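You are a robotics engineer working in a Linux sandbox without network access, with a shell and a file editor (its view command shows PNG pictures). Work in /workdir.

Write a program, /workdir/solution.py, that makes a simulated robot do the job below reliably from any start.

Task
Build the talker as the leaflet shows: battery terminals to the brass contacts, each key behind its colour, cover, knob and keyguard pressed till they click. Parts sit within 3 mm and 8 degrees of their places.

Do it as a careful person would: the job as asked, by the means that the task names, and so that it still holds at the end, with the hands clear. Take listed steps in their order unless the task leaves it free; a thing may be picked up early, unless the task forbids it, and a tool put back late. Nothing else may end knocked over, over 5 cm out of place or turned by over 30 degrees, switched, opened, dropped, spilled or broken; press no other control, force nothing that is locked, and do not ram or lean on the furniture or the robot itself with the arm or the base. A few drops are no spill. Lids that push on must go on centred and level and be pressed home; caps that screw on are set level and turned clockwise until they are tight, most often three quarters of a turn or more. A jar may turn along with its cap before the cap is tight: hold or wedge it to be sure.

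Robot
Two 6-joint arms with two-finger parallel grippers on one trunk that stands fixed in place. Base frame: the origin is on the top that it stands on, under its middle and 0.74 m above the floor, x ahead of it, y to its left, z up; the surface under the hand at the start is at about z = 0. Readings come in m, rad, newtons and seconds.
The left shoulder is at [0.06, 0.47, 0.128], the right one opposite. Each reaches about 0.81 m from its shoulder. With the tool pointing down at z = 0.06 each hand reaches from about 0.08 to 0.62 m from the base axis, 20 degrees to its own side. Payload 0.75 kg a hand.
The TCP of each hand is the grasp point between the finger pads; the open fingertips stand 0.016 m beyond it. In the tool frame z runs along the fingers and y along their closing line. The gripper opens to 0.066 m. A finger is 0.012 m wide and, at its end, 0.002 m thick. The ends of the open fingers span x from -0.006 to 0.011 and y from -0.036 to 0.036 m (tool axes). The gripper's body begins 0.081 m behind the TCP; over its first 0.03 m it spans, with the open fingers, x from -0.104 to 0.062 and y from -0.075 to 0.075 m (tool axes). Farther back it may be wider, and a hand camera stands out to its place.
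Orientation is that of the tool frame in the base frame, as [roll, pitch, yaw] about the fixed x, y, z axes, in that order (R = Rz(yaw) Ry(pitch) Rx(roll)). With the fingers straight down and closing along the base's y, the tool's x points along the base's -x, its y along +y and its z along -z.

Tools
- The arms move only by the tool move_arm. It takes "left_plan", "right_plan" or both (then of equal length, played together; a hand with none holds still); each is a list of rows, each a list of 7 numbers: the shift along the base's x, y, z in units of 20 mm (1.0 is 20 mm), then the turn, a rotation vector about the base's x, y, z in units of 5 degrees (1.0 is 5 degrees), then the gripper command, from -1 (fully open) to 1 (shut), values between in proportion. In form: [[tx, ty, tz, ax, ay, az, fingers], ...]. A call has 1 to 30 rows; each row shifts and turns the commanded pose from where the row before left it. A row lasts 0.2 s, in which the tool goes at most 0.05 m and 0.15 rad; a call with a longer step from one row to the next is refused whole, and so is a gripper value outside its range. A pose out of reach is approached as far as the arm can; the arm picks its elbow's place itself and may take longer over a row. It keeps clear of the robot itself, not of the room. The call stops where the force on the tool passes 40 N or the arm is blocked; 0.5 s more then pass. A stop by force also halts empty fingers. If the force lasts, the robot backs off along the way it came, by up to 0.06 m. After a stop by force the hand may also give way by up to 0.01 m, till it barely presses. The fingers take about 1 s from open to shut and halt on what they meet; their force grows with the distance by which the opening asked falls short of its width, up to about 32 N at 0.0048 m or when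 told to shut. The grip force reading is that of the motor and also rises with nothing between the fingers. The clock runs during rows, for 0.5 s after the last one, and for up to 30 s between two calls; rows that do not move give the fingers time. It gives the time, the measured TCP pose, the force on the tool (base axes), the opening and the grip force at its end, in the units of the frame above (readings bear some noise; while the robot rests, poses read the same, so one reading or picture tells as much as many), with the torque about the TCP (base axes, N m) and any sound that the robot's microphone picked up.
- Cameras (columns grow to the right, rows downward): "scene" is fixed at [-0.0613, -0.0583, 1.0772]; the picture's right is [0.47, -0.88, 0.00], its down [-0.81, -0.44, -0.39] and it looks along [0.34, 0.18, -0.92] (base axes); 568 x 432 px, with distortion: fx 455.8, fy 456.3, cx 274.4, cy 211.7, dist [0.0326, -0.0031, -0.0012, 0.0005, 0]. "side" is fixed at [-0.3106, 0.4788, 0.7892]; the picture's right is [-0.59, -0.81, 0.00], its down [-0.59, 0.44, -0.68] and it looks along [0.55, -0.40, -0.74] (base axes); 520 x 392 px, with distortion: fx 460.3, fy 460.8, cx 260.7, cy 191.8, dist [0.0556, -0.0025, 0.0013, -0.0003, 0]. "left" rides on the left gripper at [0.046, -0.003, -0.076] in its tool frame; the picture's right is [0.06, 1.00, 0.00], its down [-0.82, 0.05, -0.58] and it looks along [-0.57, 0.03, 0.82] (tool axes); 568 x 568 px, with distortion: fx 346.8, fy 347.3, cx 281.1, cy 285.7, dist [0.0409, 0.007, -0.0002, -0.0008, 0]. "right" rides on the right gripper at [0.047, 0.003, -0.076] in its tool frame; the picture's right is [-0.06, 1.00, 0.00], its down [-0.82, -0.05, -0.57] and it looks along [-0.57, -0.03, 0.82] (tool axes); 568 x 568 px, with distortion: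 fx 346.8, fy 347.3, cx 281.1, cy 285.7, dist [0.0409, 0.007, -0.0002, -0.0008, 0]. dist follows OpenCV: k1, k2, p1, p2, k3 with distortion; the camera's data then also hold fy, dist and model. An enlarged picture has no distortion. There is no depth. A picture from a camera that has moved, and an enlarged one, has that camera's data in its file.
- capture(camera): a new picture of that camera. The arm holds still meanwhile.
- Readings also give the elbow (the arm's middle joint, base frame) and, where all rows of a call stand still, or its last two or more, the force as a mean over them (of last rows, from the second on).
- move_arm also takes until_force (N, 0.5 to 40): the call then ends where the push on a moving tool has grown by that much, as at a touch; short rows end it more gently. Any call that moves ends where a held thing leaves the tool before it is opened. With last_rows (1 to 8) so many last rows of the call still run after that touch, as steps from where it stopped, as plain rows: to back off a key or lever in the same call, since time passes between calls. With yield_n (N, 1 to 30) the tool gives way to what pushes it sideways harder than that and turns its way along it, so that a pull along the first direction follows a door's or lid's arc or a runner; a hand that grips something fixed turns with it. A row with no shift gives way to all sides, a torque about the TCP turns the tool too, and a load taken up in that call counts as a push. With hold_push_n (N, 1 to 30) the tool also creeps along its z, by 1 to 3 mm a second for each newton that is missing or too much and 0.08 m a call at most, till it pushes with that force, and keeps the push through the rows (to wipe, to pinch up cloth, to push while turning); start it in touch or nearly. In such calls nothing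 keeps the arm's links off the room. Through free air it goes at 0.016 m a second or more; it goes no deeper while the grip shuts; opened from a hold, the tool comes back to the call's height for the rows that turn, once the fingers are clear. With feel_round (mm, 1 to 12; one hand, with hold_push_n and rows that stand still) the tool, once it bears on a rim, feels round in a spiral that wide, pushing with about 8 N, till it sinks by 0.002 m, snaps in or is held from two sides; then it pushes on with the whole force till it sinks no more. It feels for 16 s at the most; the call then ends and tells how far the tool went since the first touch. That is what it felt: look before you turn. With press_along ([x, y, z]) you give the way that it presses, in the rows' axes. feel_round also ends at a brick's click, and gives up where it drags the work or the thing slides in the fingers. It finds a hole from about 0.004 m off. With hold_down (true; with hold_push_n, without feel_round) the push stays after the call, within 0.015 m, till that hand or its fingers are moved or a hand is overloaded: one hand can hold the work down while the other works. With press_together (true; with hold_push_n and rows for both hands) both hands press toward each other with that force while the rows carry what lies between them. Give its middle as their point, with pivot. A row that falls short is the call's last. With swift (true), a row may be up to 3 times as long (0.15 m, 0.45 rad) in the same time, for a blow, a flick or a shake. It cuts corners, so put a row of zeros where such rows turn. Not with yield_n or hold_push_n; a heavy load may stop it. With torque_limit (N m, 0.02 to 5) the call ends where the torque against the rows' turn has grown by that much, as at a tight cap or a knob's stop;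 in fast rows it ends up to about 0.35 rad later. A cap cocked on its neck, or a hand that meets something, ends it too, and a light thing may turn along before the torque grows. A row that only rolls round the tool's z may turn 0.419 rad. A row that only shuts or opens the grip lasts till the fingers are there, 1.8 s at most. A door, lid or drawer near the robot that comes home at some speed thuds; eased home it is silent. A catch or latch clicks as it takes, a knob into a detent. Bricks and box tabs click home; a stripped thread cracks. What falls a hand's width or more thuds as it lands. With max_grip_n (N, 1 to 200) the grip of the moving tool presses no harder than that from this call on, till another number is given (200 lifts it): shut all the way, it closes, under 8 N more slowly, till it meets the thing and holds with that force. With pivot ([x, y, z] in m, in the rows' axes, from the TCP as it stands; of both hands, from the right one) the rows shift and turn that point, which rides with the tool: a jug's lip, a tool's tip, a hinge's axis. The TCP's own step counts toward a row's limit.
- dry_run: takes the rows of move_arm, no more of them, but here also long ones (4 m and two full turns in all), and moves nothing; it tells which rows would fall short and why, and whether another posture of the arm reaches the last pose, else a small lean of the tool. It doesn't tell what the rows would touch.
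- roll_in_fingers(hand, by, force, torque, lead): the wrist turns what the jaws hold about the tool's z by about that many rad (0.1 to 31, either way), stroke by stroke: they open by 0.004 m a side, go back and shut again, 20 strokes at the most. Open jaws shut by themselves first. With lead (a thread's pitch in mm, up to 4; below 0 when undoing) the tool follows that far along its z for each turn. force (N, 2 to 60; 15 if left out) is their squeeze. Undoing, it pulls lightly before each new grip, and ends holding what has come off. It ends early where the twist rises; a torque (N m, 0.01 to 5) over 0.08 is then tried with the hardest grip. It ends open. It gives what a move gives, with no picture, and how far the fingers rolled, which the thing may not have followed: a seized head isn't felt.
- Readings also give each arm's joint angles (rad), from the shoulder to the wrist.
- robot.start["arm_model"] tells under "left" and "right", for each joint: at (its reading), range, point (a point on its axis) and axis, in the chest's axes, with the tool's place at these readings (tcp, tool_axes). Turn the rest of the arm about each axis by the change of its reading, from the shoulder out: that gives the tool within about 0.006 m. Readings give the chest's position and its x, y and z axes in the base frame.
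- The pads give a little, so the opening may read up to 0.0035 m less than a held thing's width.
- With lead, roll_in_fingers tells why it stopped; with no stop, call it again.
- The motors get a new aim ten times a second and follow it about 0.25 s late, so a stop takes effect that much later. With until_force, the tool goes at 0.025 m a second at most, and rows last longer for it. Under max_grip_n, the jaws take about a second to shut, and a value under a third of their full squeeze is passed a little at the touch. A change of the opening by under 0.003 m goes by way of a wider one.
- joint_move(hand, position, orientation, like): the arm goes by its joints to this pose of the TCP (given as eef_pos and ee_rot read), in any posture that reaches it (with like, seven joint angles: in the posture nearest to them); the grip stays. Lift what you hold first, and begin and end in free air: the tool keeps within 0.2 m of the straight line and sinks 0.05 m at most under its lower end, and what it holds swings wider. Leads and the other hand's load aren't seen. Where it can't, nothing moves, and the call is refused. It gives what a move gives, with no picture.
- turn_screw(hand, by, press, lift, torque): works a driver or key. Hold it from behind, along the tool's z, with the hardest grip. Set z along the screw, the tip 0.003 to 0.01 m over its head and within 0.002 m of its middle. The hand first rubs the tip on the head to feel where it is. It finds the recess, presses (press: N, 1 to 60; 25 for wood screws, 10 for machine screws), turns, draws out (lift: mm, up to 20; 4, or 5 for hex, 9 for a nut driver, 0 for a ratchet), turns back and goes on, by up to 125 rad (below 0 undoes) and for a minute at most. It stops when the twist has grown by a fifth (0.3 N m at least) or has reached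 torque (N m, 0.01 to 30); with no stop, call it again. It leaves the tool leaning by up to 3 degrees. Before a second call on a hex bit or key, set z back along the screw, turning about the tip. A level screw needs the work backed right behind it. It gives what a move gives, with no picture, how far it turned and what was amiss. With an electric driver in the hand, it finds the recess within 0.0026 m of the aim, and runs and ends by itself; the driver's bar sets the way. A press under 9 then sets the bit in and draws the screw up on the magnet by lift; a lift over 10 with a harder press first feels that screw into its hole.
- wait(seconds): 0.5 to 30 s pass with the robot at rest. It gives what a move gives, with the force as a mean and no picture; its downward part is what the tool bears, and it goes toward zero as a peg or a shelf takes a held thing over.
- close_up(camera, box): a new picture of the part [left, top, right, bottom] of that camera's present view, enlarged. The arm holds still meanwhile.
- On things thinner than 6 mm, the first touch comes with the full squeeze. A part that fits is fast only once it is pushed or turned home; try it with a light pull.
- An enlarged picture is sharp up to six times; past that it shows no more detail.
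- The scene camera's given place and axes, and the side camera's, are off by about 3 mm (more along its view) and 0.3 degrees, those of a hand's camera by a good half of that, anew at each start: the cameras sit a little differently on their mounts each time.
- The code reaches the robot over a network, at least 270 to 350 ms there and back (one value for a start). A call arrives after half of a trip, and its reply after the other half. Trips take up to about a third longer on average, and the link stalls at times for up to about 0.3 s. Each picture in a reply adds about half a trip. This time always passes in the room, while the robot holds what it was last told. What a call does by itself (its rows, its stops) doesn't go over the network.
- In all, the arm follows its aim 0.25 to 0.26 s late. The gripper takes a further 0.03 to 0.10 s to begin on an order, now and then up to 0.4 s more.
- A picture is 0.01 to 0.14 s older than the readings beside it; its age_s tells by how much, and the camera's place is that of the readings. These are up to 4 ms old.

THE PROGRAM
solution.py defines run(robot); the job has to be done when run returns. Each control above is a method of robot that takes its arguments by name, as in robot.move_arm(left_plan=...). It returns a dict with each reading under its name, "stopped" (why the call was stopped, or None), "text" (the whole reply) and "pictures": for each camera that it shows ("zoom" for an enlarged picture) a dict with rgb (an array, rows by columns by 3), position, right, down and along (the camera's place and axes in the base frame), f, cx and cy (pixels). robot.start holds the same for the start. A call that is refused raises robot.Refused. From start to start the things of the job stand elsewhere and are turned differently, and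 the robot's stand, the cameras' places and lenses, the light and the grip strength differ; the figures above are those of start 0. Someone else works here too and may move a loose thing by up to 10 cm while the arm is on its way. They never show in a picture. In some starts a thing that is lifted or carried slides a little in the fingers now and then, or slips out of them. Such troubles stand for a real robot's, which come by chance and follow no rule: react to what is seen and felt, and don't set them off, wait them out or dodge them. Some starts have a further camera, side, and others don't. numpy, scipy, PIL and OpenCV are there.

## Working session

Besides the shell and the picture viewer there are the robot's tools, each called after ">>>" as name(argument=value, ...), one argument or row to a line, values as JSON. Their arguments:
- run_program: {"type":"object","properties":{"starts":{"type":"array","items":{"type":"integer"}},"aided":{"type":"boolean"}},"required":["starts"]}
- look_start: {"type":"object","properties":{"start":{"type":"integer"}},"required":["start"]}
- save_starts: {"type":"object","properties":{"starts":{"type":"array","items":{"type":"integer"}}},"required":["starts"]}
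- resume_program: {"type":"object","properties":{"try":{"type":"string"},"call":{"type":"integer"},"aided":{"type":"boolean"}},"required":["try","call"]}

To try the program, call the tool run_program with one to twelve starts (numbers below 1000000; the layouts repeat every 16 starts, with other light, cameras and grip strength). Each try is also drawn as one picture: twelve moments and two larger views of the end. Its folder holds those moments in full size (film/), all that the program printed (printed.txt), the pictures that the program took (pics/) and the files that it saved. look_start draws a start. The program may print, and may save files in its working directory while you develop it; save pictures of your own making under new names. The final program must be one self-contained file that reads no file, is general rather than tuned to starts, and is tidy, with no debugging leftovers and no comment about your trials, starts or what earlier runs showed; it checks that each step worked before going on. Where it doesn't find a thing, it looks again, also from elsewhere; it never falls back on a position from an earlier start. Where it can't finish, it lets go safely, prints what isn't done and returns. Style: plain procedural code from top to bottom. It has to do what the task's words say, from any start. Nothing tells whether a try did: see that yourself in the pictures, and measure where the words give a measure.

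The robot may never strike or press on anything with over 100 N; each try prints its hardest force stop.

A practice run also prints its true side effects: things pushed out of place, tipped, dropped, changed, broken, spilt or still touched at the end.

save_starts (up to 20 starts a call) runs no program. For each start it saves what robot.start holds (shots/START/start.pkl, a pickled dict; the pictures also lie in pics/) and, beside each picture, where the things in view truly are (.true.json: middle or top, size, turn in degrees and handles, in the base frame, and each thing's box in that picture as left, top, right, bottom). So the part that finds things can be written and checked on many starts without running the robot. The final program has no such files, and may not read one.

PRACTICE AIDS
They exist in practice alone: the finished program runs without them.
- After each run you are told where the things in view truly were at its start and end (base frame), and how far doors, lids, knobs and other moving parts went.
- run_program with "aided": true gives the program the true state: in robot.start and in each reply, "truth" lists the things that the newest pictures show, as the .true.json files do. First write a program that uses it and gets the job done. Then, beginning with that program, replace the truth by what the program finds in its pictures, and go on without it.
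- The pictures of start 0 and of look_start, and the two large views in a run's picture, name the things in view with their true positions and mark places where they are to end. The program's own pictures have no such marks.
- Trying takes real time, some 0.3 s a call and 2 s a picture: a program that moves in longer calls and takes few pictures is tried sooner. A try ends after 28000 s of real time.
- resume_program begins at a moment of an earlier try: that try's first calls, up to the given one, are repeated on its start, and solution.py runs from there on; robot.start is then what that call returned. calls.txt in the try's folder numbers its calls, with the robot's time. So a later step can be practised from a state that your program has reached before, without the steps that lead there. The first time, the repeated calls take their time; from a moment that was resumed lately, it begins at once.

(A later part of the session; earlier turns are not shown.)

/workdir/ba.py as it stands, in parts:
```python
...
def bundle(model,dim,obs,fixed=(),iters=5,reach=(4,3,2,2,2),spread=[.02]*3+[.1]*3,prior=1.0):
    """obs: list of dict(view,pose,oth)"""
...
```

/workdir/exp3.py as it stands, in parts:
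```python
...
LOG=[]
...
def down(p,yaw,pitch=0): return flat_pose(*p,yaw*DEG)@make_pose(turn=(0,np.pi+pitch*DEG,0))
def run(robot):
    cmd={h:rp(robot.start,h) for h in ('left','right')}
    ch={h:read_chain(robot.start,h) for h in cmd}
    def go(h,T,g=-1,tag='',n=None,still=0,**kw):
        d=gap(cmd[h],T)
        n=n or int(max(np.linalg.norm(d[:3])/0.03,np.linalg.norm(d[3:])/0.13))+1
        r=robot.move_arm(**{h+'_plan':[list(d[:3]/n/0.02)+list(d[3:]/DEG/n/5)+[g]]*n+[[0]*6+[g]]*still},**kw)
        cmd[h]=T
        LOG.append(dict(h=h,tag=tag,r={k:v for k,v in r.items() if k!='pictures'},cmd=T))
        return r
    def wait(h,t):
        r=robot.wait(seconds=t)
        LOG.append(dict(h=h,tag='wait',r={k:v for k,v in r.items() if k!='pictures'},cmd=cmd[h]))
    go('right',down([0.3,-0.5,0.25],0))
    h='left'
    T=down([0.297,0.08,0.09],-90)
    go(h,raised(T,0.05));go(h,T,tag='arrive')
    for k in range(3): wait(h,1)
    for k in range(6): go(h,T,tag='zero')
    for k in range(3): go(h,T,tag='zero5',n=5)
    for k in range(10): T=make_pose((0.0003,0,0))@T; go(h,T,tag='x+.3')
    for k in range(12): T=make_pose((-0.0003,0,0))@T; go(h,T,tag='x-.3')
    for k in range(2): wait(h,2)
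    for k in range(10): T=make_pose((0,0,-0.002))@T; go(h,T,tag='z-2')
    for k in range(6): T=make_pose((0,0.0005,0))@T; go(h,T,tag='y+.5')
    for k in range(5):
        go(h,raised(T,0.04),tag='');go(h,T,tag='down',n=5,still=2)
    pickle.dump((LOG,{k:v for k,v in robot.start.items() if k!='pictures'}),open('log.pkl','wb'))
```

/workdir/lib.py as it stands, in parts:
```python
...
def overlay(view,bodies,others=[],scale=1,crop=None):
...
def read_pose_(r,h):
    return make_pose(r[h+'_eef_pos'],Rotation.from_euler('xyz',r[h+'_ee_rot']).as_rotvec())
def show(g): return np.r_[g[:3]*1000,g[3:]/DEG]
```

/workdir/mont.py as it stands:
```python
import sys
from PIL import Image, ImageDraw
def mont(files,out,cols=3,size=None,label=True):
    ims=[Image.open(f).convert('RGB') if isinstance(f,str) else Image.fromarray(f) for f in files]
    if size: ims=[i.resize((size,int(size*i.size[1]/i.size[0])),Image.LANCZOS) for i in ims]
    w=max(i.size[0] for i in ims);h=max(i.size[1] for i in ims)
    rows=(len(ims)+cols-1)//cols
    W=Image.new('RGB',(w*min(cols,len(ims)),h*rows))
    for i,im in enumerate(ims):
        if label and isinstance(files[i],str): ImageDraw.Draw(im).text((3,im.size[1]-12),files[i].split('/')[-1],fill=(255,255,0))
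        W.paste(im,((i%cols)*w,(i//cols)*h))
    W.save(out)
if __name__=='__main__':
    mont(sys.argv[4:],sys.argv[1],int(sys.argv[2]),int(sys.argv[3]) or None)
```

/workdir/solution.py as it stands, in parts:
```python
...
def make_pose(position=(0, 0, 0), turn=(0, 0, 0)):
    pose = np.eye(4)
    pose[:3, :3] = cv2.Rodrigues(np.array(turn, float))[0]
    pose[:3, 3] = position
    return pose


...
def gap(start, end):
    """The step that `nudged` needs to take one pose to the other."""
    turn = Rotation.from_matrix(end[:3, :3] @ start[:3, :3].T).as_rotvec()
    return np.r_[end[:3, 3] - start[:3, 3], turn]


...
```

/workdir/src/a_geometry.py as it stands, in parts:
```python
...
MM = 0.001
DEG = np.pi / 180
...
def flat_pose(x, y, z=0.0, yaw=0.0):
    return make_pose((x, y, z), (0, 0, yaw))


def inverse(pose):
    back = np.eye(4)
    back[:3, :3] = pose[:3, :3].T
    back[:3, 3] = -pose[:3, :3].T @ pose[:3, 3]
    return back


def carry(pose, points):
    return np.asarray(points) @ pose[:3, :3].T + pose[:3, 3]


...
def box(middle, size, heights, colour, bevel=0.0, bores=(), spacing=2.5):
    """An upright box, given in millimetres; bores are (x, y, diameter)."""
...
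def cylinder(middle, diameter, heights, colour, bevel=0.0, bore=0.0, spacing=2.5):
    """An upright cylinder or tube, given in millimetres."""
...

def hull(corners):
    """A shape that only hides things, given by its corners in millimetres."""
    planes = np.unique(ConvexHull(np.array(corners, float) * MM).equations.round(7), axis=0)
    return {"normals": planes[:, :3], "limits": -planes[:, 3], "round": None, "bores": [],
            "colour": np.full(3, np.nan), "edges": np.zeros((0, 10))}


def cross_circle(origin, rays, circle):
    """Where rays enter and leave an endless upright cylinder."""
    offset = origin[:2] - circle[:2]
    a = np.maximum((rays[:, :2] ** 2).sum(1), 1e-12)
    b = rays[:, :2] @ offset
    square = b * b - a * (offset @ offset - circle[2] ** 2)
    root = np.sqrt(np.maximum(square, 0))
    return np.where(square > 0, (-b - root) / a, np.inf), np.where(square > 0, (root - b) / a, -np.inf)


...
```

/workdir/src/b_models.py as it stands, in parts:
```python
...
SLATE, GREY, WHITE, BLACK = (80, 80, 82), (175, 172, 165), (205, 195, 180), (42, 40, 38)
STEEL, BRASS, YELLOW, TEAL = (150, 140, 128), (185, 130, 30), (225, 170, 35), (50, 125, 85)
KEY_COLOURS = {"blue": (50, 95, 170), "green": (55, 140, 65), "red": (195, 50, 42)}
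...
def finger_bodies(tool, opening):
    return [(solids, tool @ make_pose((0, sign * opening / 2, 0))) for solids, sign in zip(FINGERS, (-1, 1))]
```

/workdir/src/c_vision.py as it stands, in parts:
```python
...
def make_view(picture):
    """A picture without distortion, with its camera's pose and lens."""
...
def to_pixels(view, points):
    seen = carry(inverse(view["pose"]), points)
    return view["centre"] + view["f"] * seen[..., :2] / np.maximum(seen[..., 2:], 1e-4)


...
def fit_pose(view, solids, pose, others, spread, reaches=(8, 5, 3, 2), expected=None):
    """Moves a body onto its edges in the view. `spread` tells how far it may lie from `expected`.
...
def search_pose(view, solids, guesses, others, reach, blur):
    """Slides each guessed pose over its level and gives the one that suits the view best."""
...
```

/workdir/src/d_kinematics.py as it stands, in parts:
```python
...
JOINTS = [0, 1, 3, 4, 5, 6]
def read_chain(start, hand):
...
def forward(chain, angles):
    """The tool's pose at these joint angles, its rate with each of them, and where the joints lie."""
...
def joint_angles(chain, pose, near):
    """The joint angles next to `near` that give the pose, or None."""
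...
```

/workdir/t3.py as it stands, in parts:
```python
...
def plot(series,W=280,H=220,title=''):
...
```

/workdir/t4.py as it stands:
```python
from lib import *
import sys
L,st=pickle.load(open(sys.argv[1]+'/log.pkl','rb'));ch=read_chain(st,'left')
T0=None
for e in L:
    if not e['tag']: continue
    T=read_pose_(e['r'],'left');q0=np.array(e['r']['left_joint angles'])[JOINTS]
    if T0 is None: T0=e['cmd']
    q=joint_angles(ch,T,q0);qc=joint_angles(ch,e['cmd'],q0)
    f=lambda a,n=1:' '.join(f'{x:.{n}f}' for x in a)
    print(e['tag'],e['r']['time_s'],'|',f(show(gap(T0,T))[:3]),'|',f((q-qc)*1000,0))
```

```bash
cd /workdir && python3 t4.py runs/007_start3
```

```text
arrive 8.9 | -2.3 1.4 5.9 | -2 -15 4 12 9 -8
wait 10.7 | -2.5 1.9 4.6 | -3 -14 7 13 7 -9
wait 12.6 | -2.7 2.0 4.1 | -3 -15 9 13 5 -9
wait 14.4 | -2.9 2.2 3.6 | -3 -14 9 13 6 -8
zero 15.4 | -3.1 2.4 3.1 | -2 -14 11 13 4 -8
zero 16.5 | -3.2 2.5 2.8 | -2 -14 13 13 3 -8
zero 17.6 | -3.3 2.5 2.6 | -2 -13 12 13 4 -8
zero 18.6 | -3.5 2.7 2.6 | -2 -14 14 13 3 -7
zero 19.7 | -3.6 2.7 2.4 | -2 -13 12 14 5 -8
zero 20.7 | -3.6 2.8 2.2 | -2 -13 13 14 4 -8
zero5 22.6 | -3.7 2.8 2.0 | -2 -13 13 13 5 -8
zero5 24.4 | -3.8 2.8 1.7 | -2 -12 14 13 4 -7
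zero5 26.3 | -3.8 2.6 1.1 | -1 -11 14 13 3 -7
x+.3 27.3 | -3.8 2.5 1.0 | -1 -11 15 13 2 -8
x+.3 28.4 | -3.7 2.5 0.9 | -0 -12 15 13 2 -7
x+.3 29.5 | -2.8 2.5 0.7 | -2 -11 15 14 0 -9
x+.3 30.5 | -2.7 2.4 0.6 | -1 -11 15 14 0 -8
x+.3 31.6 | -2.4 2.7 -0.4 | -1 -10 18 13 -2 -8
x+.3 32.6 | -1.8 2.9 -0.4 | -2 -10 18 13 -2 -9
x+.3 33.7 | -1.3 3.0 -0.4 | -3 -10 18 13 -2 -10
x+.3 34.7 | -0.7 3.3 -0.3 | -4 -10 18 13 -2 -10
x+.3 35.8 | -0.2 3.5 -0.4 | -4 -11 19 14 -3 -11
x+.3 36.8 | 0.1 3.4 -0.4 | -4 -11 19 14 -3 -11
x-.3 37.9 | 0.2 3.3 -0.5 | -5 -10 18 14 -3 -11
x-.3 39.0 | 0.3 3.2 -0.5 | -6 -9 16 14 -2 -12
x-.3 40.0 | 0.4 3.1 -0.9 | -6 -7 14 13 -2 -12
x-.3 41.1 | 0.5 2.9 -0.9 | -7 -6 13 14 -2 -13
x-.3 42.1 | 0.5 2.8 -1.0 | -7 -5 12 14 -2 -13
x-.3 43.2 | 0.5 2.7 -1.0 | -8 -5 11 14 -2 -14
x-.3 44.2 | 0.5 2.6 -1.1 | -8 -4 10 14 -1 -14
x-.3 45.3 | 0.3 2.3 -1.1 | -8 -3 9 14 -2 -16
x-.3 46.4 | 0.4 2.1 -1.0 | -9 -2 7 14 -1 -17
x-.3 47.4 | 0.4 2.0 -1.1 | -9 -1 6 14 -1 -17
x-.3 48.5 | 0.3 2.1 -1.4 | -10 -1 6 14 -2 -18
x-.3 49.5 | -0.2 1.8 -1.6 | -9 -0 6 14 -2 -17
wait 52.4 | -0.7 1.9 -2.3 | -8 -1 9 14 -5 -16
wait 55.2 | -1.2 2.0 -3.0 | -7 1 9 15 -4 -16
z-2 56.3 | -1.2 1.9 -3.2 | -7 -1 6 15 2 -16
z-2 57.3 | -0.6 1.2 -3.5 | -7 -2 2 14 3 -15
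z-2 58.4 | -0.6 1.0 -4.6 | -7 -4 1 15 3 -16
z-2 59.4 | -0.8 1.4 -6.4 | -7 -7 6 15 -1 -16
z-2 60.5 | -0.8 1.1 -7.4 | -7 -8 4 15 1 -16
z-2 61.5 | -1.0 1.0 -9.5 | -6 -9 5 13 -1 -14
z-2 62.6 | -0.9 0.9 -11.4 | -6 -8 5 13 -0 -14
z-2 63.6 | -1.1 1.0 -12.5 | -6 -9 3 15 4 -16
z-2 64.7 | -1.4 1.1 -14.7 | -6 -10 5 15 3 -15
z-2 65.8 | -1.4 1.0 -16.9 | -6 -10 5 15 2 -15
y+.5 66.8 | -1.6 1.1 -17.4 | -5 -8 3 15 2 -14
y+.5 67.9 | -1.5 1.0 -17.8 | -4 -5 1 15 2 -13
y+.5 68.9 | -1.9 1.8 -19.1 | -4 -4 3 15 2 -14
y+.5 70.0 | -2.0 2.0 -19.5 | -4 -2 2 15 1 -13
y+.5 71.0 | -2.0 2.2 -20.1 | -3 -1 2 15 -0 -13
y+.5 72.1 | -2.2 3.3 -21.0 | -4 1 3 16 1 -13
down 75.6 | 0.2 3.7 -17.3 | -8 -5 -1 15 4 -14
down 79.1 | -1.0 4.7 -17.7 | -8 -10 8 15 -1 -15
down 82.8 | -1.7 4.2 -18.5 | -6 -9 10 16 -4 -14
down 86.3 | -1.2 3.2 -17.2 | -6 -7 2 16 2 -13
down 89.8 | -0.8 4.0 -16.9 | -7 -9 3 15 3 -16
```

```bash
cd /workdir && python3 -c "
from lib import *
L,st=pickle.load(open('runs/006_start3/log.pkl','rb'))
Z=[e for e in L if 'zoom' in e]
print([(i,e['tag']) for i,e in enumerate(Z)][::3])
F=[e for e in L if e['tag']=='finger']
print([e['r']['left_gripper_width'] for e in F])
def g(n,k): return [e for e in Z if e['tag']==n][k]['zoom']['rgb']
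mont.mont([g('talker base',0),g('talker base',1),g('talker base',2),g('block battery',1),g('small speaker',1),g('key switch',1),g('volume knob',1),g('keyguard',1),g('red key',1),g('speaker cover',1),F[2]['pic']['rgb'],F[3]['pic']['rgb']],'pics/m.png',4,420)
"
```

```text
[(0, 'block battery'), (3, 'small speaker'), (6, 'key switch'), (9, 'key switch'), (12, 'key switch'), (15, 'red key'), (18, 'speaker cover'), (21, 'volume knob'), (24, 'keyguard'), (27, 'talker base')]
[0.0561, 0.0427, 0.0231, 0.0, 0.0661]
```

View /workdir/pics/m.png

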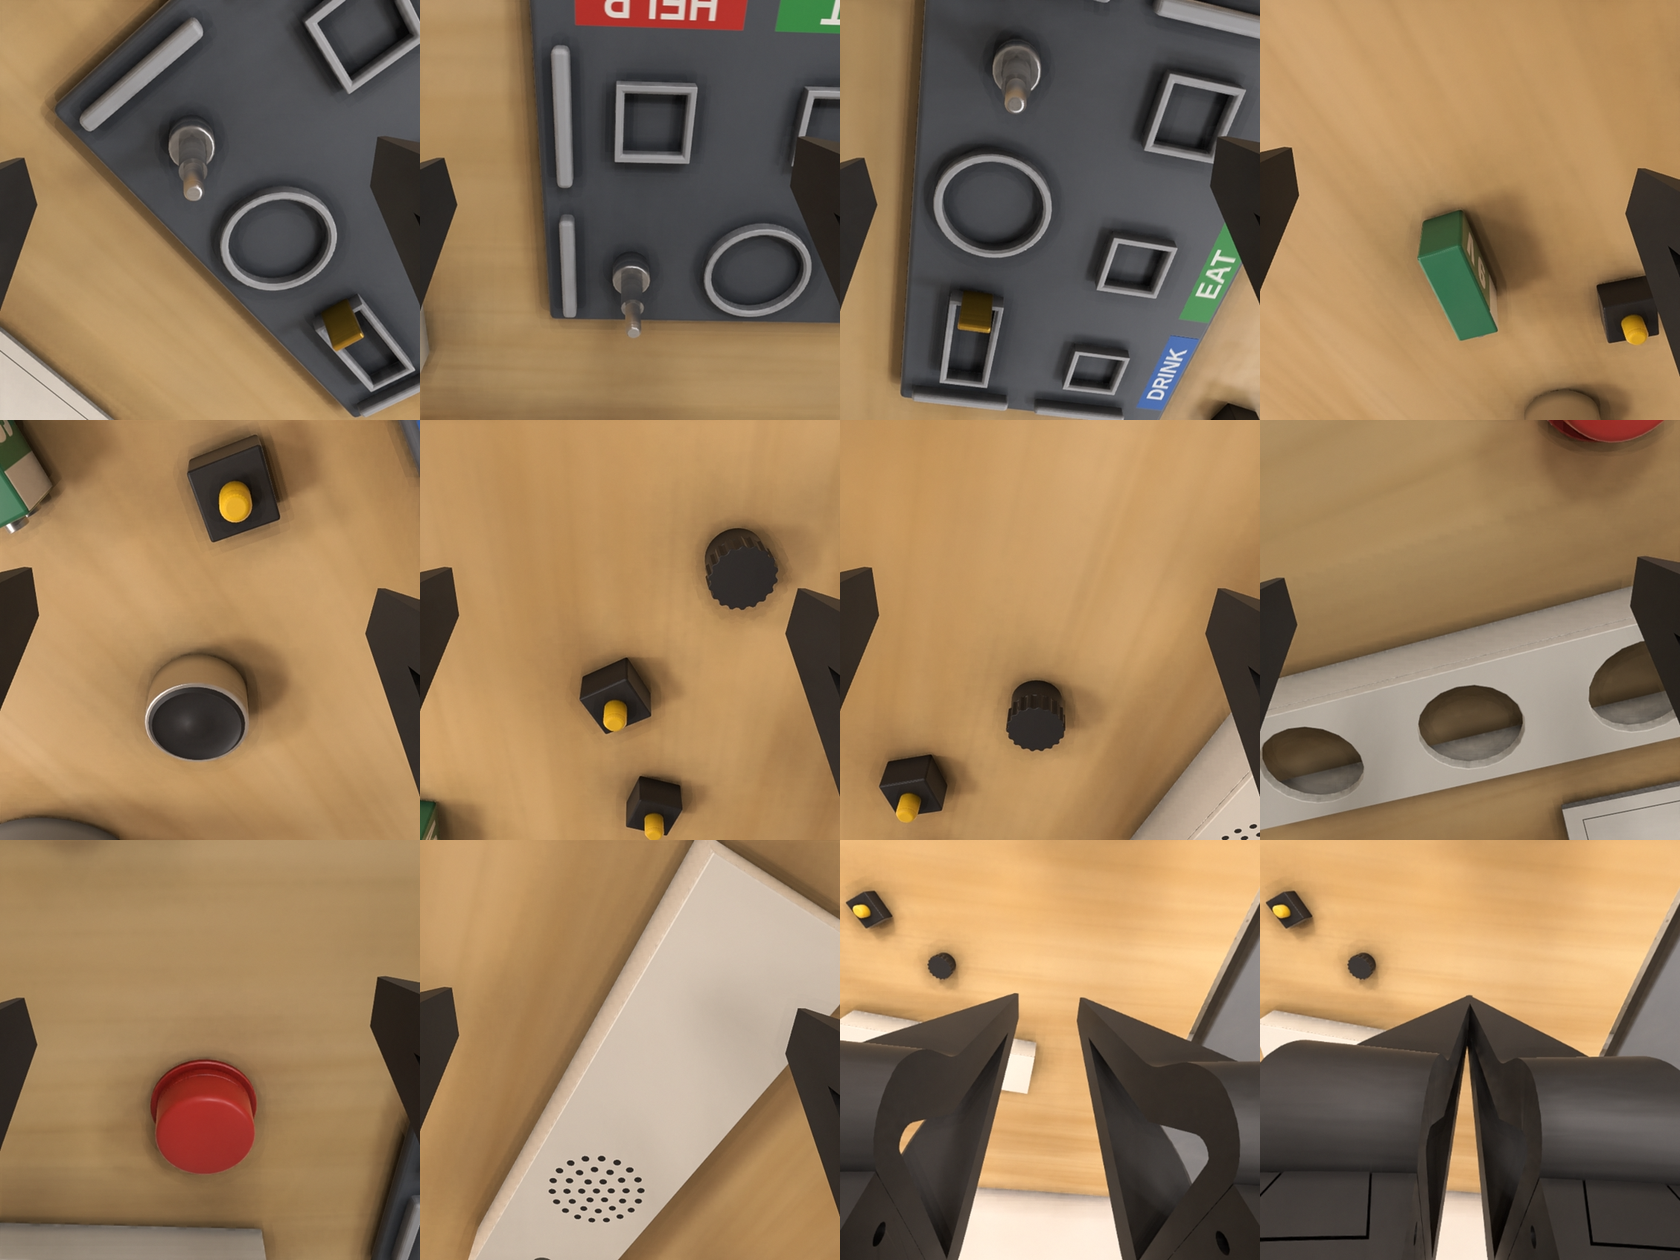

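```bash
cd /workdir && cat > t5.py <<'EOF'
from lib import *
from t3 import plot
S=[]
for d,tags in (('007_start3',None),('006_start3',('sweep',)),('006_start0',('sweep',)),('006_start3',('rand',))):
    L,st=pickle.load(open(f'runs/{d}/log.pkl','rb'));ch=read_chain(st,'left')
    rows=[]
    for e in L[3:]:
        if (tags and e['tag'] not in tags) or e['h']!='left': continue
        T=read_pose_(e['r'],'left');q0=np.array(e['r']['left_joint angles'])[JOINTS]
        q=joint_angles(ch,T,q0);qc=joint_angles(ch,e['cmd'],q0);J=forward(ch,q)[1]
        rows.append(np.r_[(q-qc)*1000,J.T@np.r_[e['r']['left_wrist_force'],e['r']['left_ft_torque']]])
    a=np.array(rows);S.append(a)
    print(d,tags,[tuple(np.polyfit(a[:,j]/1000,a[:,6+j],1).round(2).tolist()) for j in range(6)])
ims=[plot([(a[:,j],a[:,6+j],0) for a in S],title=f'tau{j} vs lag') for j in range(6)]
for s in (4,8,5):
    st=pickle.load(open(f'shots/{s}/start.pkl','rb'))
    for cam in ('side','scene'):
        v=make_view(st['pictures'][cam]);h='right' if s==5 else 'left';T=read_pose_(st,h)
        c=to_pixels(v,carry(T,[-0.02,0,-0.09]));r=v['f']*0.16/np.linalg.norm(T[:3,3]-v['pose'][:3,3]);k=140/r
        A=np.array([[k,0,140-k*c[0]],[0,k,140-k*c[1]]])
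        im=np.clip(cv2.warpAffine(v['image'],A,(280,280),flags=cv2.INTER_CUBIC)*1.5,0,255).astype(np.uint8)
        for x in (-0.15,-0.1,-0.05,0,0.05):
            for z in (0,-0.05,-0.1,-0.15,-0.2):
                p=A@np.r_[to_pixels(v,carry(T,[x,0,z])),1];cv2.circle(im,(int(p[0]),int(p[1])),2,(255,0,0) if x==0 else (0,255,255),-1)
        ims.append(im)
mont.mont(ims,'pics/m.png',6)
EOF
python3 t5.py
```

```text
No module named 'matplotlib'
007_start3 None [(24.59, 0.12), (73.04, -0.38), (240.98, -2.38), (8.72, -0.16), (-62.11, 0.44), (2.4, 0.02)]
006_start3 ('sweep',) [(21.15, 0.13), (-13.1, 0.44), (315.71, -3.01), (29.34, -0.39), (-276.45, -0.09), (5.85, 0.06)]
006_start0 ('sweep',) [(57.61, 0.24), (-23.09, 0.49), (383.97, -3.79), (37.2, -0.51), (-263.46, -0.49), (8.71, 0.08)]
006_start3 ('rand',) [(0.76, -0.04), (-30.82, 0.31), (135.31, -1.44), (-0.35, -0.04), (-73.26, 0.57), (0.92, -0.0)]
```

View /workdir/pics/m.png

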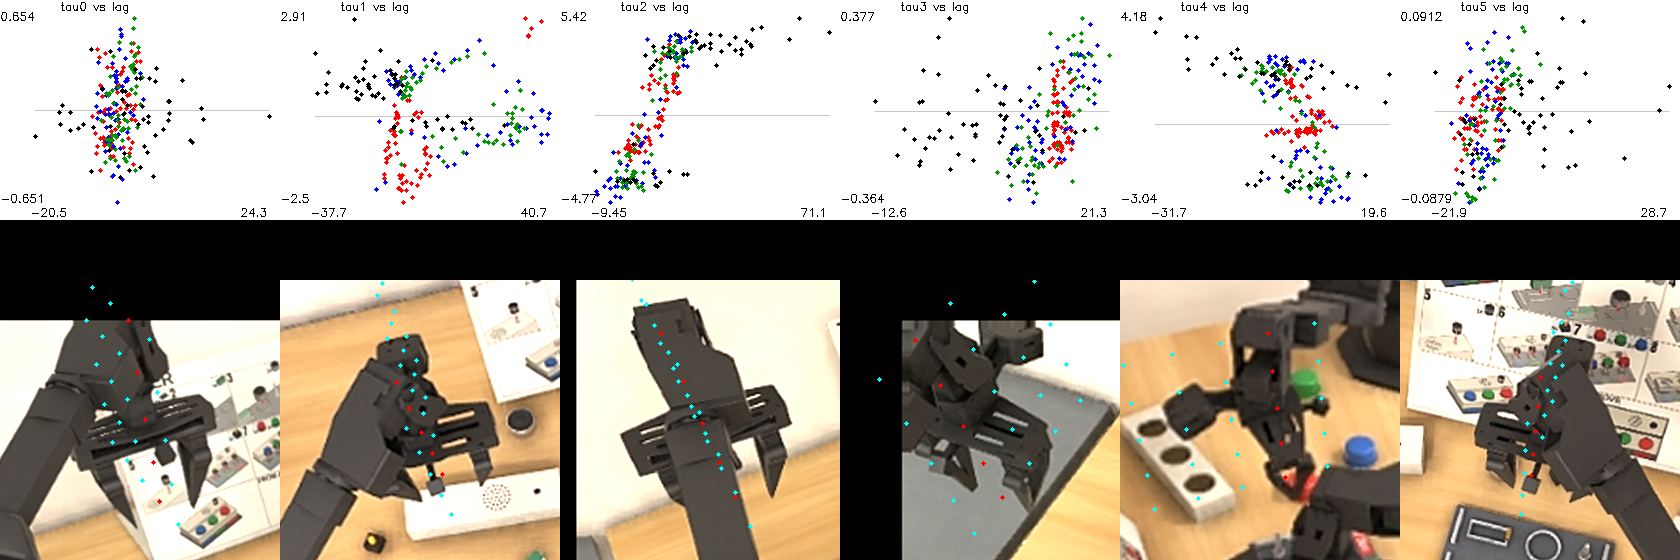

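```bash
cd /workdir && python3 - <<'EOF'
s=open('exp3.py').read()
a=s.index("    for k in range(3): wait(h,1)");b=s.index("    pickle.dump")
s=s[:a]+'''    def raw(rows,tag):
        rows=np.array(rows,float)
        r=robot.move_arm(left_plan=[list(x/20)+[0,0,0,-1] for x in rows])
        cmd[h]=make_pose(rows.sum(0)/1000)@cmd[h]
        LOG.append(dict(h=h,tag=tag,r={k:v for k,v in r.items() if k!='pictures'},cmd=cmd[h]))
    go(h,down([0.52,0.47,0.09],0));wait(h,5)
    for sg in (1,-1):
        for k in range(5): raw([[0,0.08*sg,0]]*30,'tiny')
    for k in range(20): raw([[0,0,5]]*4+[[0,0,-5]]*4+[[0,0,0]]*5,'updown')
    for k in range(12): raw([[0,5,0]]*4+[[0,-5,0]]*4+[[0,0,0]]*5,'side')
    for k in range(12):
        amp=np.r_[0,np.repeat([8*(1-i/10)*(-1)**(i+k) for i in range(10)],2),0,0,0]
        raw(np.diff(amp)[:,None]*[0.7,0.7,1.5],'dither')
    for sg in (1,-1):
        for k in range(30): raw([[0,0.2*sg,0]],'tan')
    for sg in (1,-1):
        for k in range(20): raw([[0.4*sg,0,0]],'rad')
    for sg in (1,-1):
        for k in range(20): raw([[0,0,2*sg]],'vert')
'''+s[b:]
open('exp4.py','w').write(s)
EOF
cat src/*.py exp4.py > solution.py
cat > t6.py <<'EOF'
from lib import *
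from t3 import plot
L,st=pickle.load(open('runs/008_start3/log.pkl','rb'))
ims=[]
for tag in ('tiny','updown','side','dither','tan','rad','vert'):
    E=[e for e in L if e['tag']==tag]
    a=np.array([show(gap(e['cmd'],read_pose_(e['r'],'left'))) for e in E]);n=np.arange(len(a))
    f=np.array([e['r']['left_wrist_force'] for e in E])
    ims.append(np.vstack([plot([(n,a[:,j],1) for j in range(2)],240,200,title=tag+' err x(r) y(b)'),plot([(n,a[:,2],1)],240,160,title='err z'),plot([(n,a[:,3+j],1) for j in range(3)],240,160,title='rot'),plot([(n,f[:,j],1) for j in range(3)],240,160,title='force')]))
mont.mont(ims,'pics/m.png',7)
EOF
```

```text
(no output)
```

>>> run_program(
  starts=[3],
  aided=true,
)

```text
start 3: the program ran to its end; ended at 412 s after 199 calls; force stops 0; side effects: none; picture: runs/008_start3/film.png
truly, at the start (base frame, m): block battery middle [0.14, 0.18, 0.013], turned -99.0 degrees; small speaker middle [0.138, 0.064, 0.01], turned -37.0 degrees; key switch middle [0.248, 0.278, 0.013], turned -62.0 degrees; blue key middle [0.144, -0.218, 0.013], turned -59.0 degrees; key switch middle [0.265, 0.209, 0.013], turned -18.0 degrees; green key middle [0.204, -0.336, 0.013], turned -69.0 degrees; key switch middle [0.194, 0.128, 0.013], turned -104.0 degrees; red key middle [0.284, -0.183, 0.013], turned -157.0 degrees; speaker cover middle [0.397, 0.326, 0.017], turned -96.0 degrees; volume knob middle [0.29, 0.336, 0.01], turned 135.0 degrees; keyguard middle [0.385, -0.263, 0.014], turned -95.0 degrees; talker base middle [0.317, 0.02, 0.028], turned -90.0 degrees; leaflet middle [0.587, -0.043, 0.133], turned -95.0 degrees
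truly, at the end (base frame, m): block battery middle [0.14, 0.18, 0.013], turned -99.0 degrees; small speaker middle [0.138, 0.064, 0.01], turned -37.0 degrees; key switch middle [0.248, 0.278, 0.013], turned -62.0 degrees; blue key middle [0.144, -0.218, 0.013], turned -59.0 degrees; key switch middle [0.265, 0.209, 0.013], turned -18.0 degrees; green key middle [0.204, -0.336, 0.013], turned -69.0 degrees; key switch middle [0.194, 0.128, 0.013], turned -104.0 degrees; red key middle [0.284, -0.183, 0.013], turned -157.0 degrees; speaker cover middle [0.397, 0.326, 0.017], turned -96.0 degrees; volume knob middle [0.29, 0.336, 0.01], turned 135.0 degrees; keyguard middle [0.385, -0.263, 0.014], turned -95.0 degrees
```

```bash
cd /workdir && python3 t6.py
```

```text
No module named 'matplotlib'
```

View /workdir/pics/m.png

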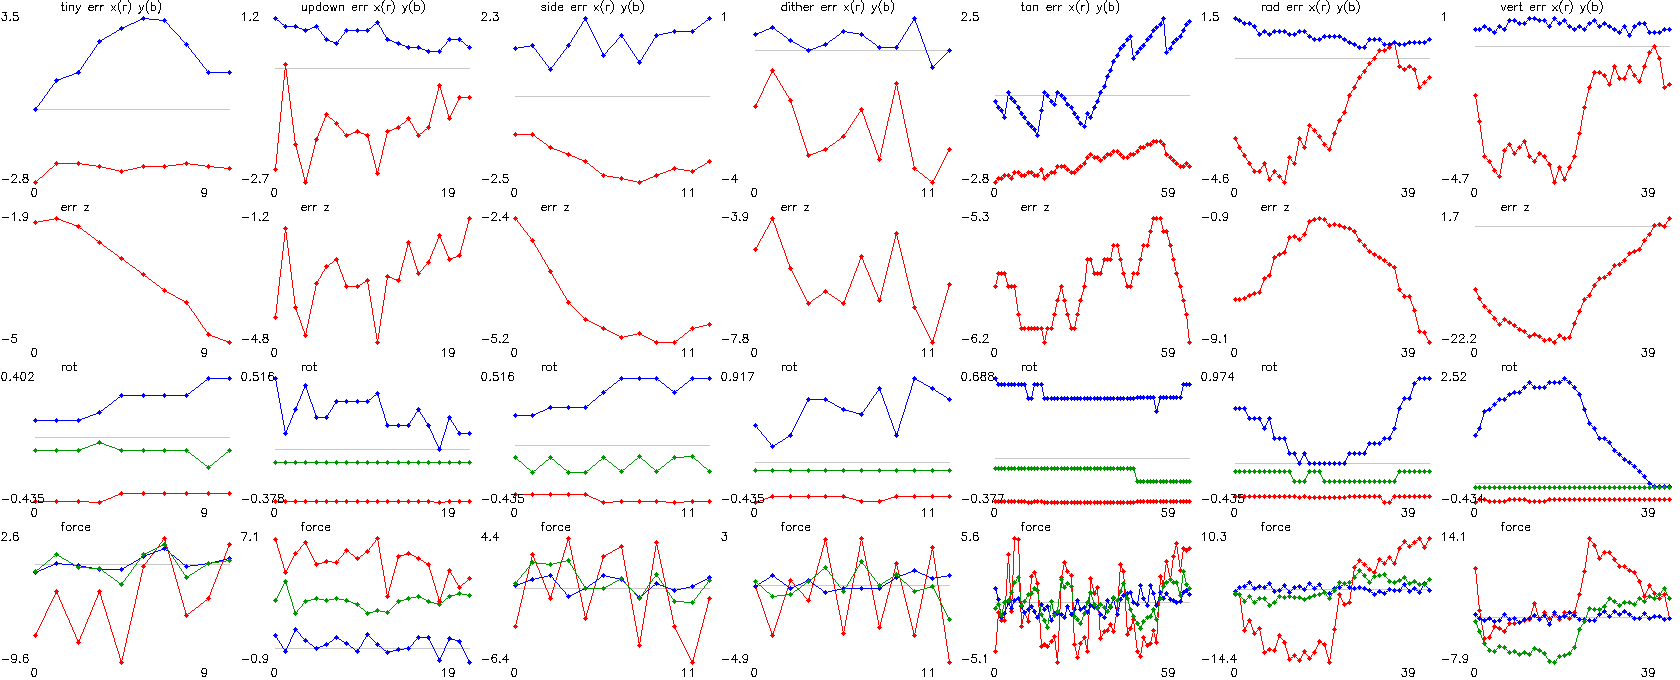

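```bash
cd /workdir && python3 - <<'EOF'
s=open('src/a_geometry.py').read()
a=s.index('def hull');b=s.index('def cross_circle')
s=s[:a]+'''def hull(corners, colour=(np.nan,) * 3, lines=()):
    """A convex shape given by its corners in millimetres; `lines` are the pairs of corners to be fitted.

    Without a colour it only hides what lies behind it.
    """
    corners = np.array(corners, float) * MM
    planes = np.unique(ConvexHull(corners).equations.round(9), axis=0)
    edges = []
    for a, b in lines:
        faces = planes[np.argsort(np.abs(planes[:, :3] @ (corners[a] + corners[b]) / 2 + planes[:, 3]))[:2], :3]
        edges += [[*(corners[a] + share * (corners[b] - corners[a])), *faces.ravel(), 0]
                  for share in np.linspace(0.1, 0.9, 14)]
    return {"normals": planes[:, :3], "limits": -planes[:, 3], "round": None, "bores": [],
            "colour": np.array(colour, float), "edges": np.array(edges).reshape(-1, 10)}


'''+s[b:]
open('src/a_geometry.py','w').write(s)
EOF
cat > ba2.py <<'EOF'
from ba import *
def switch(d): return [box((0,0),(d['w'],d['w']),(0,d['h']),BLACK,d['b'],spacing=1.2),cylinder((0,0),d['d'],(d['h'],d['H']),YELLOW,d['sb'],spacing=1.2)]
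def speaker(d): return [cylinder((0,0),d['w'],(0,d['H']),GREY,d['b'],spacing=1.5),cylinder((0,0),d['d'],(d['h']-0.1,d['h']),BLACK,spacing=1.5)]
def knob(d): return [cylinder((0,0),d['d'],(0,d['h']),BLACK,d['b'],spacing=1),cylinder((0,0),d['w'],(d['h'],d['H']),BLACK,0,spacing=1)]
def key(d): return [cylinder((0,0),d['w'],(0,d['h']),KEY_COLOURS['red'],d['b'],spacing=1.5),cylinder((0,0),d['d'],(0.5,d['H']),KEY_COLOURS['red'],d['sb'],spacing=1.5)]
def battery(d): return [box((d['x'],0),(d['l'],d['w']),(0,d['H']),TEAL,d['b'],spacing=1.5)]
def cover(d):
    dots=[(0,0)]+[(k*d['gr']*np.cos(a*np.pi/3/k+d['ph']*DEG*10),k*d['gr']*np.sin(a*np.pi/3/k+d['ph']*DEG*10)) for k in (1,2,3) for a in range(6*k)]
    return [box((0,0),(d['l'],d['w']),(0,d['H']),WHITE,0.3),cylinder((d['hx'],0),d['d'],(34,34.1),BLACK,spacing=1)]
def guard(d): return [box((0,0),(d['l'],d['w']),(0,d['H']),WHITE,0.3)]+[cylinder((x*d['p'],0),d['d'],(28,28.1),SLATE) for x in (-1,0,1)]
M={'key switch':(switch,dict(w=22,h=15,b=1,d=9,H=26,sb=1.5),('w',)),
   'small speaker':(speaker,dict(w=40,H=20,b=1,d=36,h=20.1),('w','h','H')),
   'volume knob':(knob,dict(d=21,h=9,b=.5,w=22.3,H=19),('w','h')),
   'red key':(key,dict(w=46,h=3,b=1,d=39,H=26,sb=2),('w',)),
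   'block battery':(battery,dict(x=-1.5,l=45.5,w=17.5,H=26.5,b=1),('x','H')),
   'speaker cover':(cover,dict(l=216,w=58,H=34,hx=74,d=10,gr=6,ph=0),('w','H','gr','ph')),
   'keyguard':(guard,dict(l=216,w=58,H=28,p=68,d=41),('p','H'))}
if __name__=='__main__':
  D={s:pickle.load(open(f'runs/006_start{s}/log.pkl','rb')) for s in (3,0)}
  ims=[]
  for name,(fn,dim,fixed) in M.items():
    obs=[];S=fn(dim)
    for s in D:
        for e in [e for e in D[s][0] if e['tag']==name][:6]:
            t=e['thing'];p=flat_pose(*t['centre'][:2],0,t['yaw']*DEG);oth=finger_bodies(read_pose_(e['r'],e['h']),0.066)
            v=make_view(e['pic'])
            p=search_pose(v,S,[p@flat_pose(0,0,0,a*DEG) for a in (-4,0,4)],oth,48,3)
            f=fit_pose(v,S,p,oth,[.01]*3+[.03]*3,(10,8,5,3))
            if f['match']<0.4: continue
            if t['size'][0]<0.1:
                v=make_view(e['zoom']);f=fit_pose(v,S,f['pose'],oth,[.01]*3+[.03]*3,(8,5,3))
            obs.append(dict(view=v,pose=f['pose'],oth=oth))
    print(name,len(obs))
    d=bundle(fn,dim,obs,fixed,iters=10,reach=(6,5,4,4,3,3,2))
    o=obs[0];c=to_pixels(o['view'],o['pose'][:3,3]+[0,0,0.01]);r=140 if t['size'][0]<0.1 else 280
    if r==280:c=(284,284)
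    ims.append(overlay(o['view'],[(fn(d),o['pose'])],o['oth'],210/r,(c[0]-r,c[1]-r,c[0]+r,c[1]+r)))
  def fingers(d,opening):
    out=[]
    for sg in (-1,1):
        c=[(x,sg*(opening/2+y),z) for z,xs,ys in ((d['z'],(-d['x0'],d['x1']),(0,d['t'])),(-10,(-d['X0'],d['X1']),(d['Y0'],d['T']))) for x in xs for y in ys]
        out.append(hull(c,BLACK,((0,2),(2,3),(3,7),(0,4))))
    return out
  obs=[];dim=dict(z=16,x0=6,x1=6,t=3,X0=11,X1=11,Y0=0,T=8)
  for s in range(16):
    st=pickle.load(open(f'shots/{s}/start.pkl','rb'))
    for h in ('left','right'):
        v=make_view(st['pictures'][h]);T=read_pose_(st,h)
        f=fit_pose(v,fingers(dim,65.9),T,[],[.002]*3+[.003]*3,(20,12,8))
        obs.append(dict(view=v,pose=f['pose'],oth=[],T=T,spread=[.002]*3+[.0003]*3))
  d=bundle(lambda d:fingers(d,65.9),dim,obs,('z','x0'),iters=16,reach=(20,16,12,12,8,8,6,5,4,4,3,3,2))
  a=np.array([show(gap(np.eye(4),inverse(o['T'])@o['pose'])) for o in obs])
  print('left',a[::2].mean(0),a[::2].std(0),'\nright',a[1::2].mean(0),a[1::2].std(0));print(a[:6,:3])
  o=obs[2];ims.append(overlay(o['view'],[(fingers(d,65.9),o['pose'])],[],420/568))
  mont.mont(ims,'pics/m.png',4)
EOF
time python3 ba2.py
```

```text
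key switch 9
0 0.92 0.463 1.27
9 0.972 0.145 0.0
w=22.00, h=16.10, b=0.90, d=9.16, H=24.94, sb=0.55
weak: ['h', 'b', 'H', 'sb']Traceback (most recent call last):
  File "/workdir/ba2.py", line 37, in <module>
    ims.append(overlay(o['view'],[(fn(d),o['pose'])],o['oth'],210/r,(c[0]-r,c[1]-r,c[0]+r,c[1]+r)))
               ~~~~~~~^^^^^^^^^^^^^^^^^^^^^^^^^^^^^^^^^^^^^^^^^^^^^^^^^^^^^^^^^^^^^^^^^^^^^^^^^^^^
  File "/workdir/lib.py", line 15, in overlay
    for q,o,t,ol in zip(px,off,st,e['outline']):
                                  ~^^^^^^^^^^^
KeyError: 'outline'

real	0m1.807s
user	0m1.723s
sys	0m0.310s
```

View /workdir/pics/m.png

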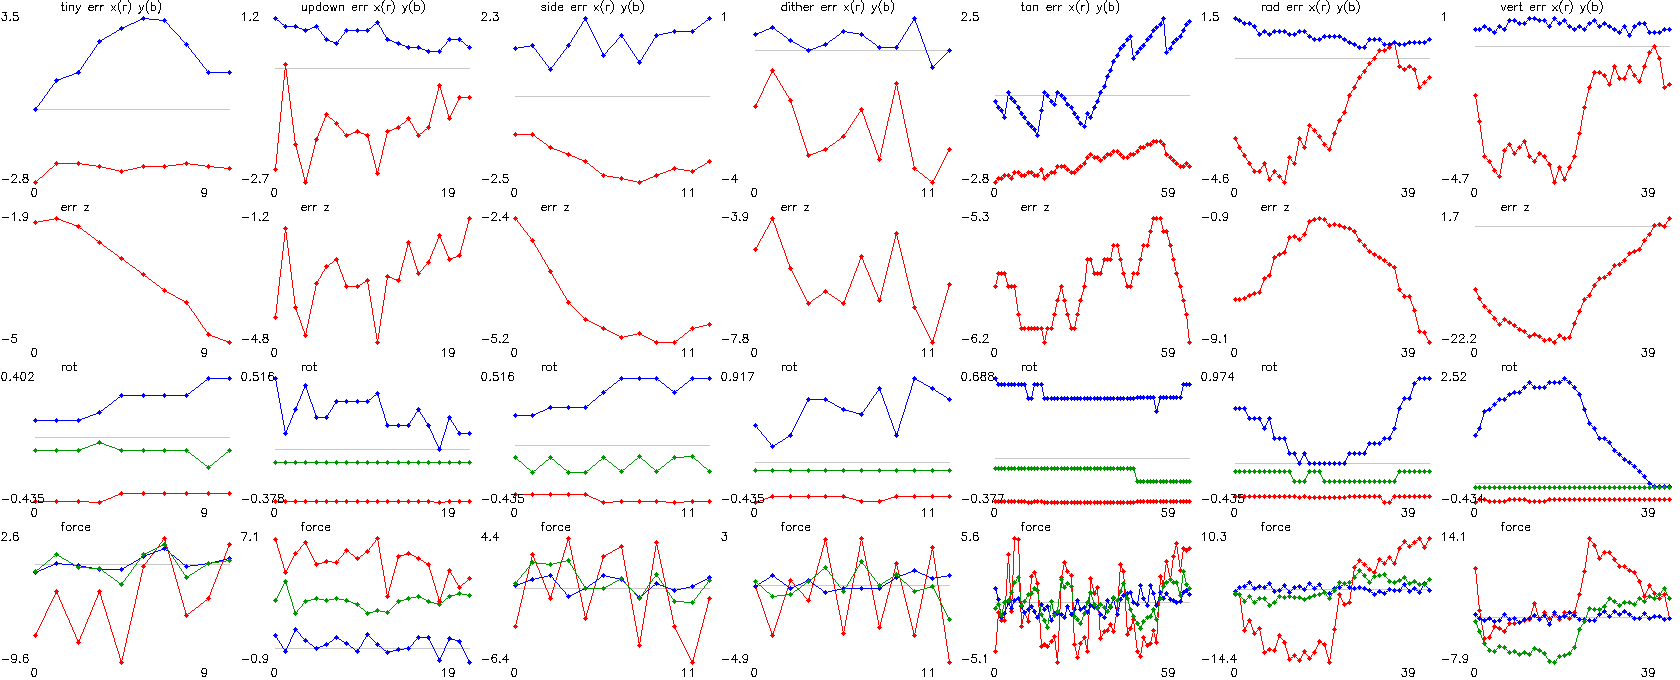

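```bash
cd /workdir && sed -i "s/e\['outline'\]/e['crisp']>0.5/" lib.py && cat >> lib.py <<'EOF'
import os
if os.path.exists('/workdir/pics/m.png'): os.remove('/workdir/pics/m.png')
EOF
python3 ba2.py
```

```text
key switch 9
0 0.92 0.462 1.27
9 0.972 0.145 0.0
w=22.00, h=16.10, b=0.90, d=9.16, H=24.94, sb=0.55
weak: ['h', 'b', 'H', 'sb']
small speaker 6
0 0.614 0.86 0.98
9 0.746 0.273 0.02
w=40.00, H=20.00, b=0.10, d=37.28, h=20.10
weak: ['b']
volume knob 3
0 0.741 0.774 0.93
9 0.77 0.305 0.11
d=21.08, h=9.00, b=-2.19, w=22.30, H=16.26
weak: ['d', 'b', 'H']
red key 6
0 0.895 0.432 2.26
9 0.932 0.142 0.04
w=46.00, h=1.78, b=-0.19, d=39.51, H=23.94, sb=2.56
weak: ['h', 'b', 'H', 'sb']
block battery 5
0 0.611 0.546 0.3
9 0.613 0.226 0.06
x=-1.50, l=44.77, w=16.38, H=26.50, b=0.28
weak: ['l', 'w', 'b']
speaker cover 4
0 0.723 0.708 2.18
9 0.624 0.205 0.14
l=217.11, w=58.00, H=34.00, hx=72.44, d=8.27, gr=6.00, ph=0.00
weak: ['l', 'hx', 'd']
keyguard 6
0 0.697 0.668 0.56
9 0.861 0.19 0.0
l=216.00, w=58.09, H=28.00, p=68.00, d=42.03
weak: ['l']
0 0.268 1.99 4.38
15 0.965 0.152 0.05
z=16.00, x0=6.00, x1=3.96, t=1.74, X0=13.31, X1=9.33, Y0=1.45, T=11.87
weak: ['X0', 'X1', 'Y0', 'T']
left [ 4.82 -0.05  1.07 -0.04 -0.28  0.06] [1.23 1.03 1.56 0.07 0.08 0.16] 
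right [ 5.34  0.19 -0.31  0.06 -0.3  -0.13] [1.72 0.8  2.53 0.07 0.04 0.12]
[[ 4.93 -0.6  -0.03]
 [ 4.69  1.44  0.71]
 [ 6.12 -1.    2.64]
 [ 6.23  0.61 -3.78]
 [ 6.24  0.75  0.81]
 [ 7.71 -0.07 -3.26]]
```

View /workdir/pics/m.png

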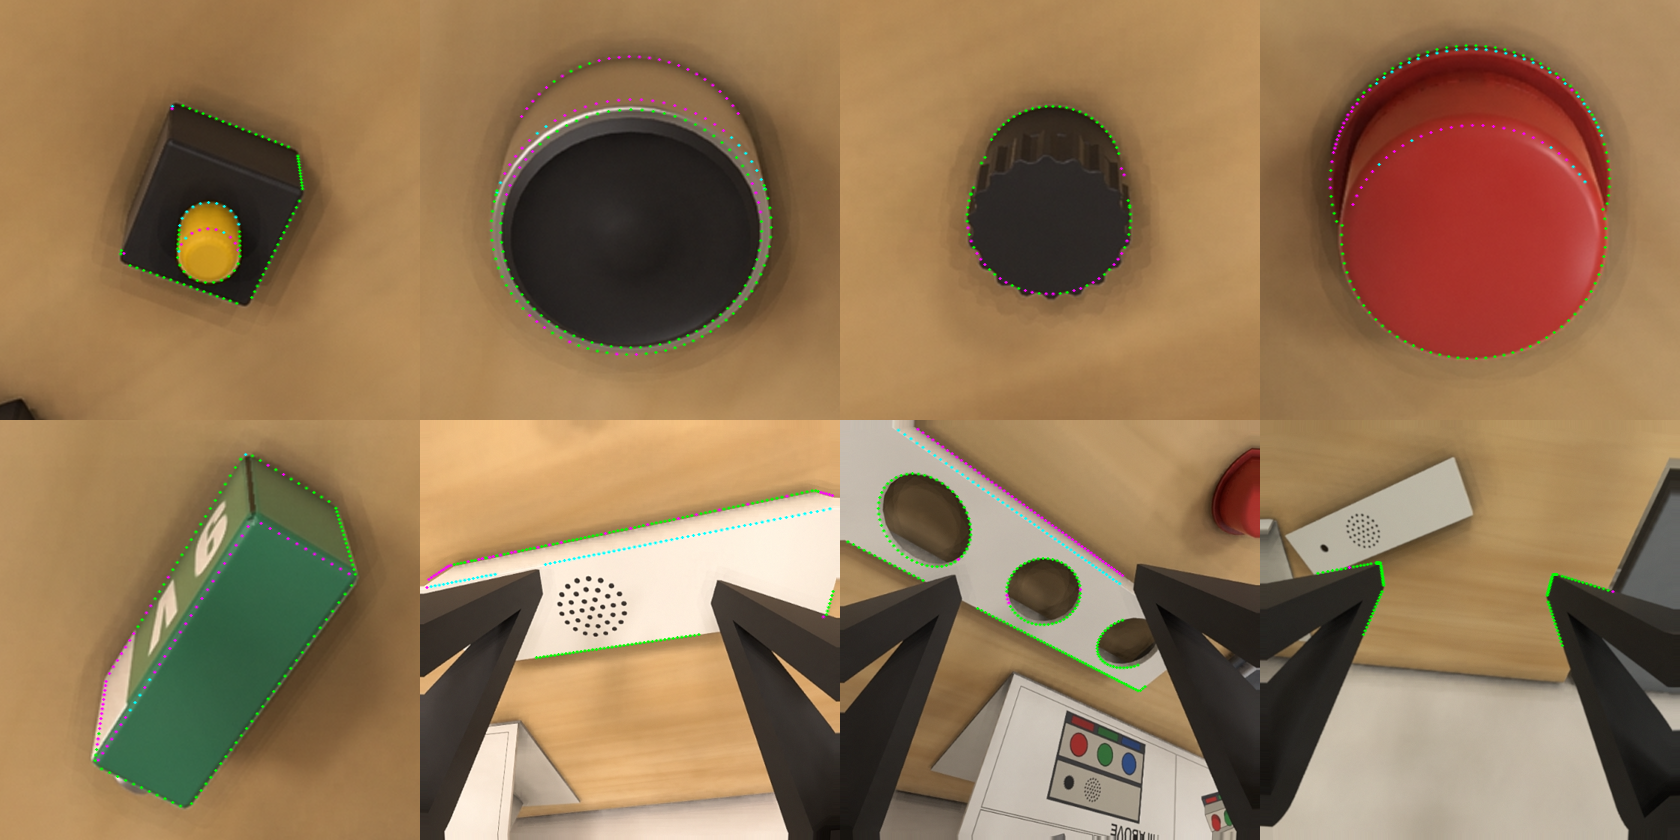

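```bash
cd /workdir && python3 - <<'EOF'
s=open('exp3.py').read()
a=s.index("    go('right',down([0.3,-0.5,0.25],0))")
s=s[:a]+'''    go('right',down([0.3,-0.5,0.3],0));go('left',down([0.3,0.5,0.3],0))
    out={}
    for cam in ('scene',):
        p=robot.start['pictures'][cam];H,W=p['rgb'].shape[:2]
        out[cam]=[robot.close_up(camera=cam,box=[W*i//3,H*j//3,W*(i+1)//3,H*(j+1)//3])['pictures']['zoom'] for i in range(3) for j in range(3)]
    with open('dry.txt','w') as f:
      for p,yaw,pitch in (([0.095,0.35,0.02],-74,0),([0.095,0.35,0.02],16,0),([0.095,0.35,0.02],-74,20),([0.095,0.35,0.02],90,0),([0.024,0.093,0.02],-90,0),([0.024,0.093,0.02],0,0),([0.359,-0.104,0.08],-60,0)):
        d=gap(cmd['left'],down(p,yaw,pitch));d1=d*[1,1,0.5,1,1,1];d2=d-d1
        r=robot.dry_run(left_plan=[list(x[:3]/0.02/n)+list(x[3:]/DEG/5/n)+[-1] for x,n in ((d1,6),(d2,3)) for _ in range(n)])
        print(p,yaw,pitch,r,file=f)
    pickle.dump((out,robot.start['truth']),open('log.pkl','wb'))
'''
open('exp5.py','w').write(s)
EOF
cat src/*.py exp5.py > solution.py
```

```text
(no output)
```

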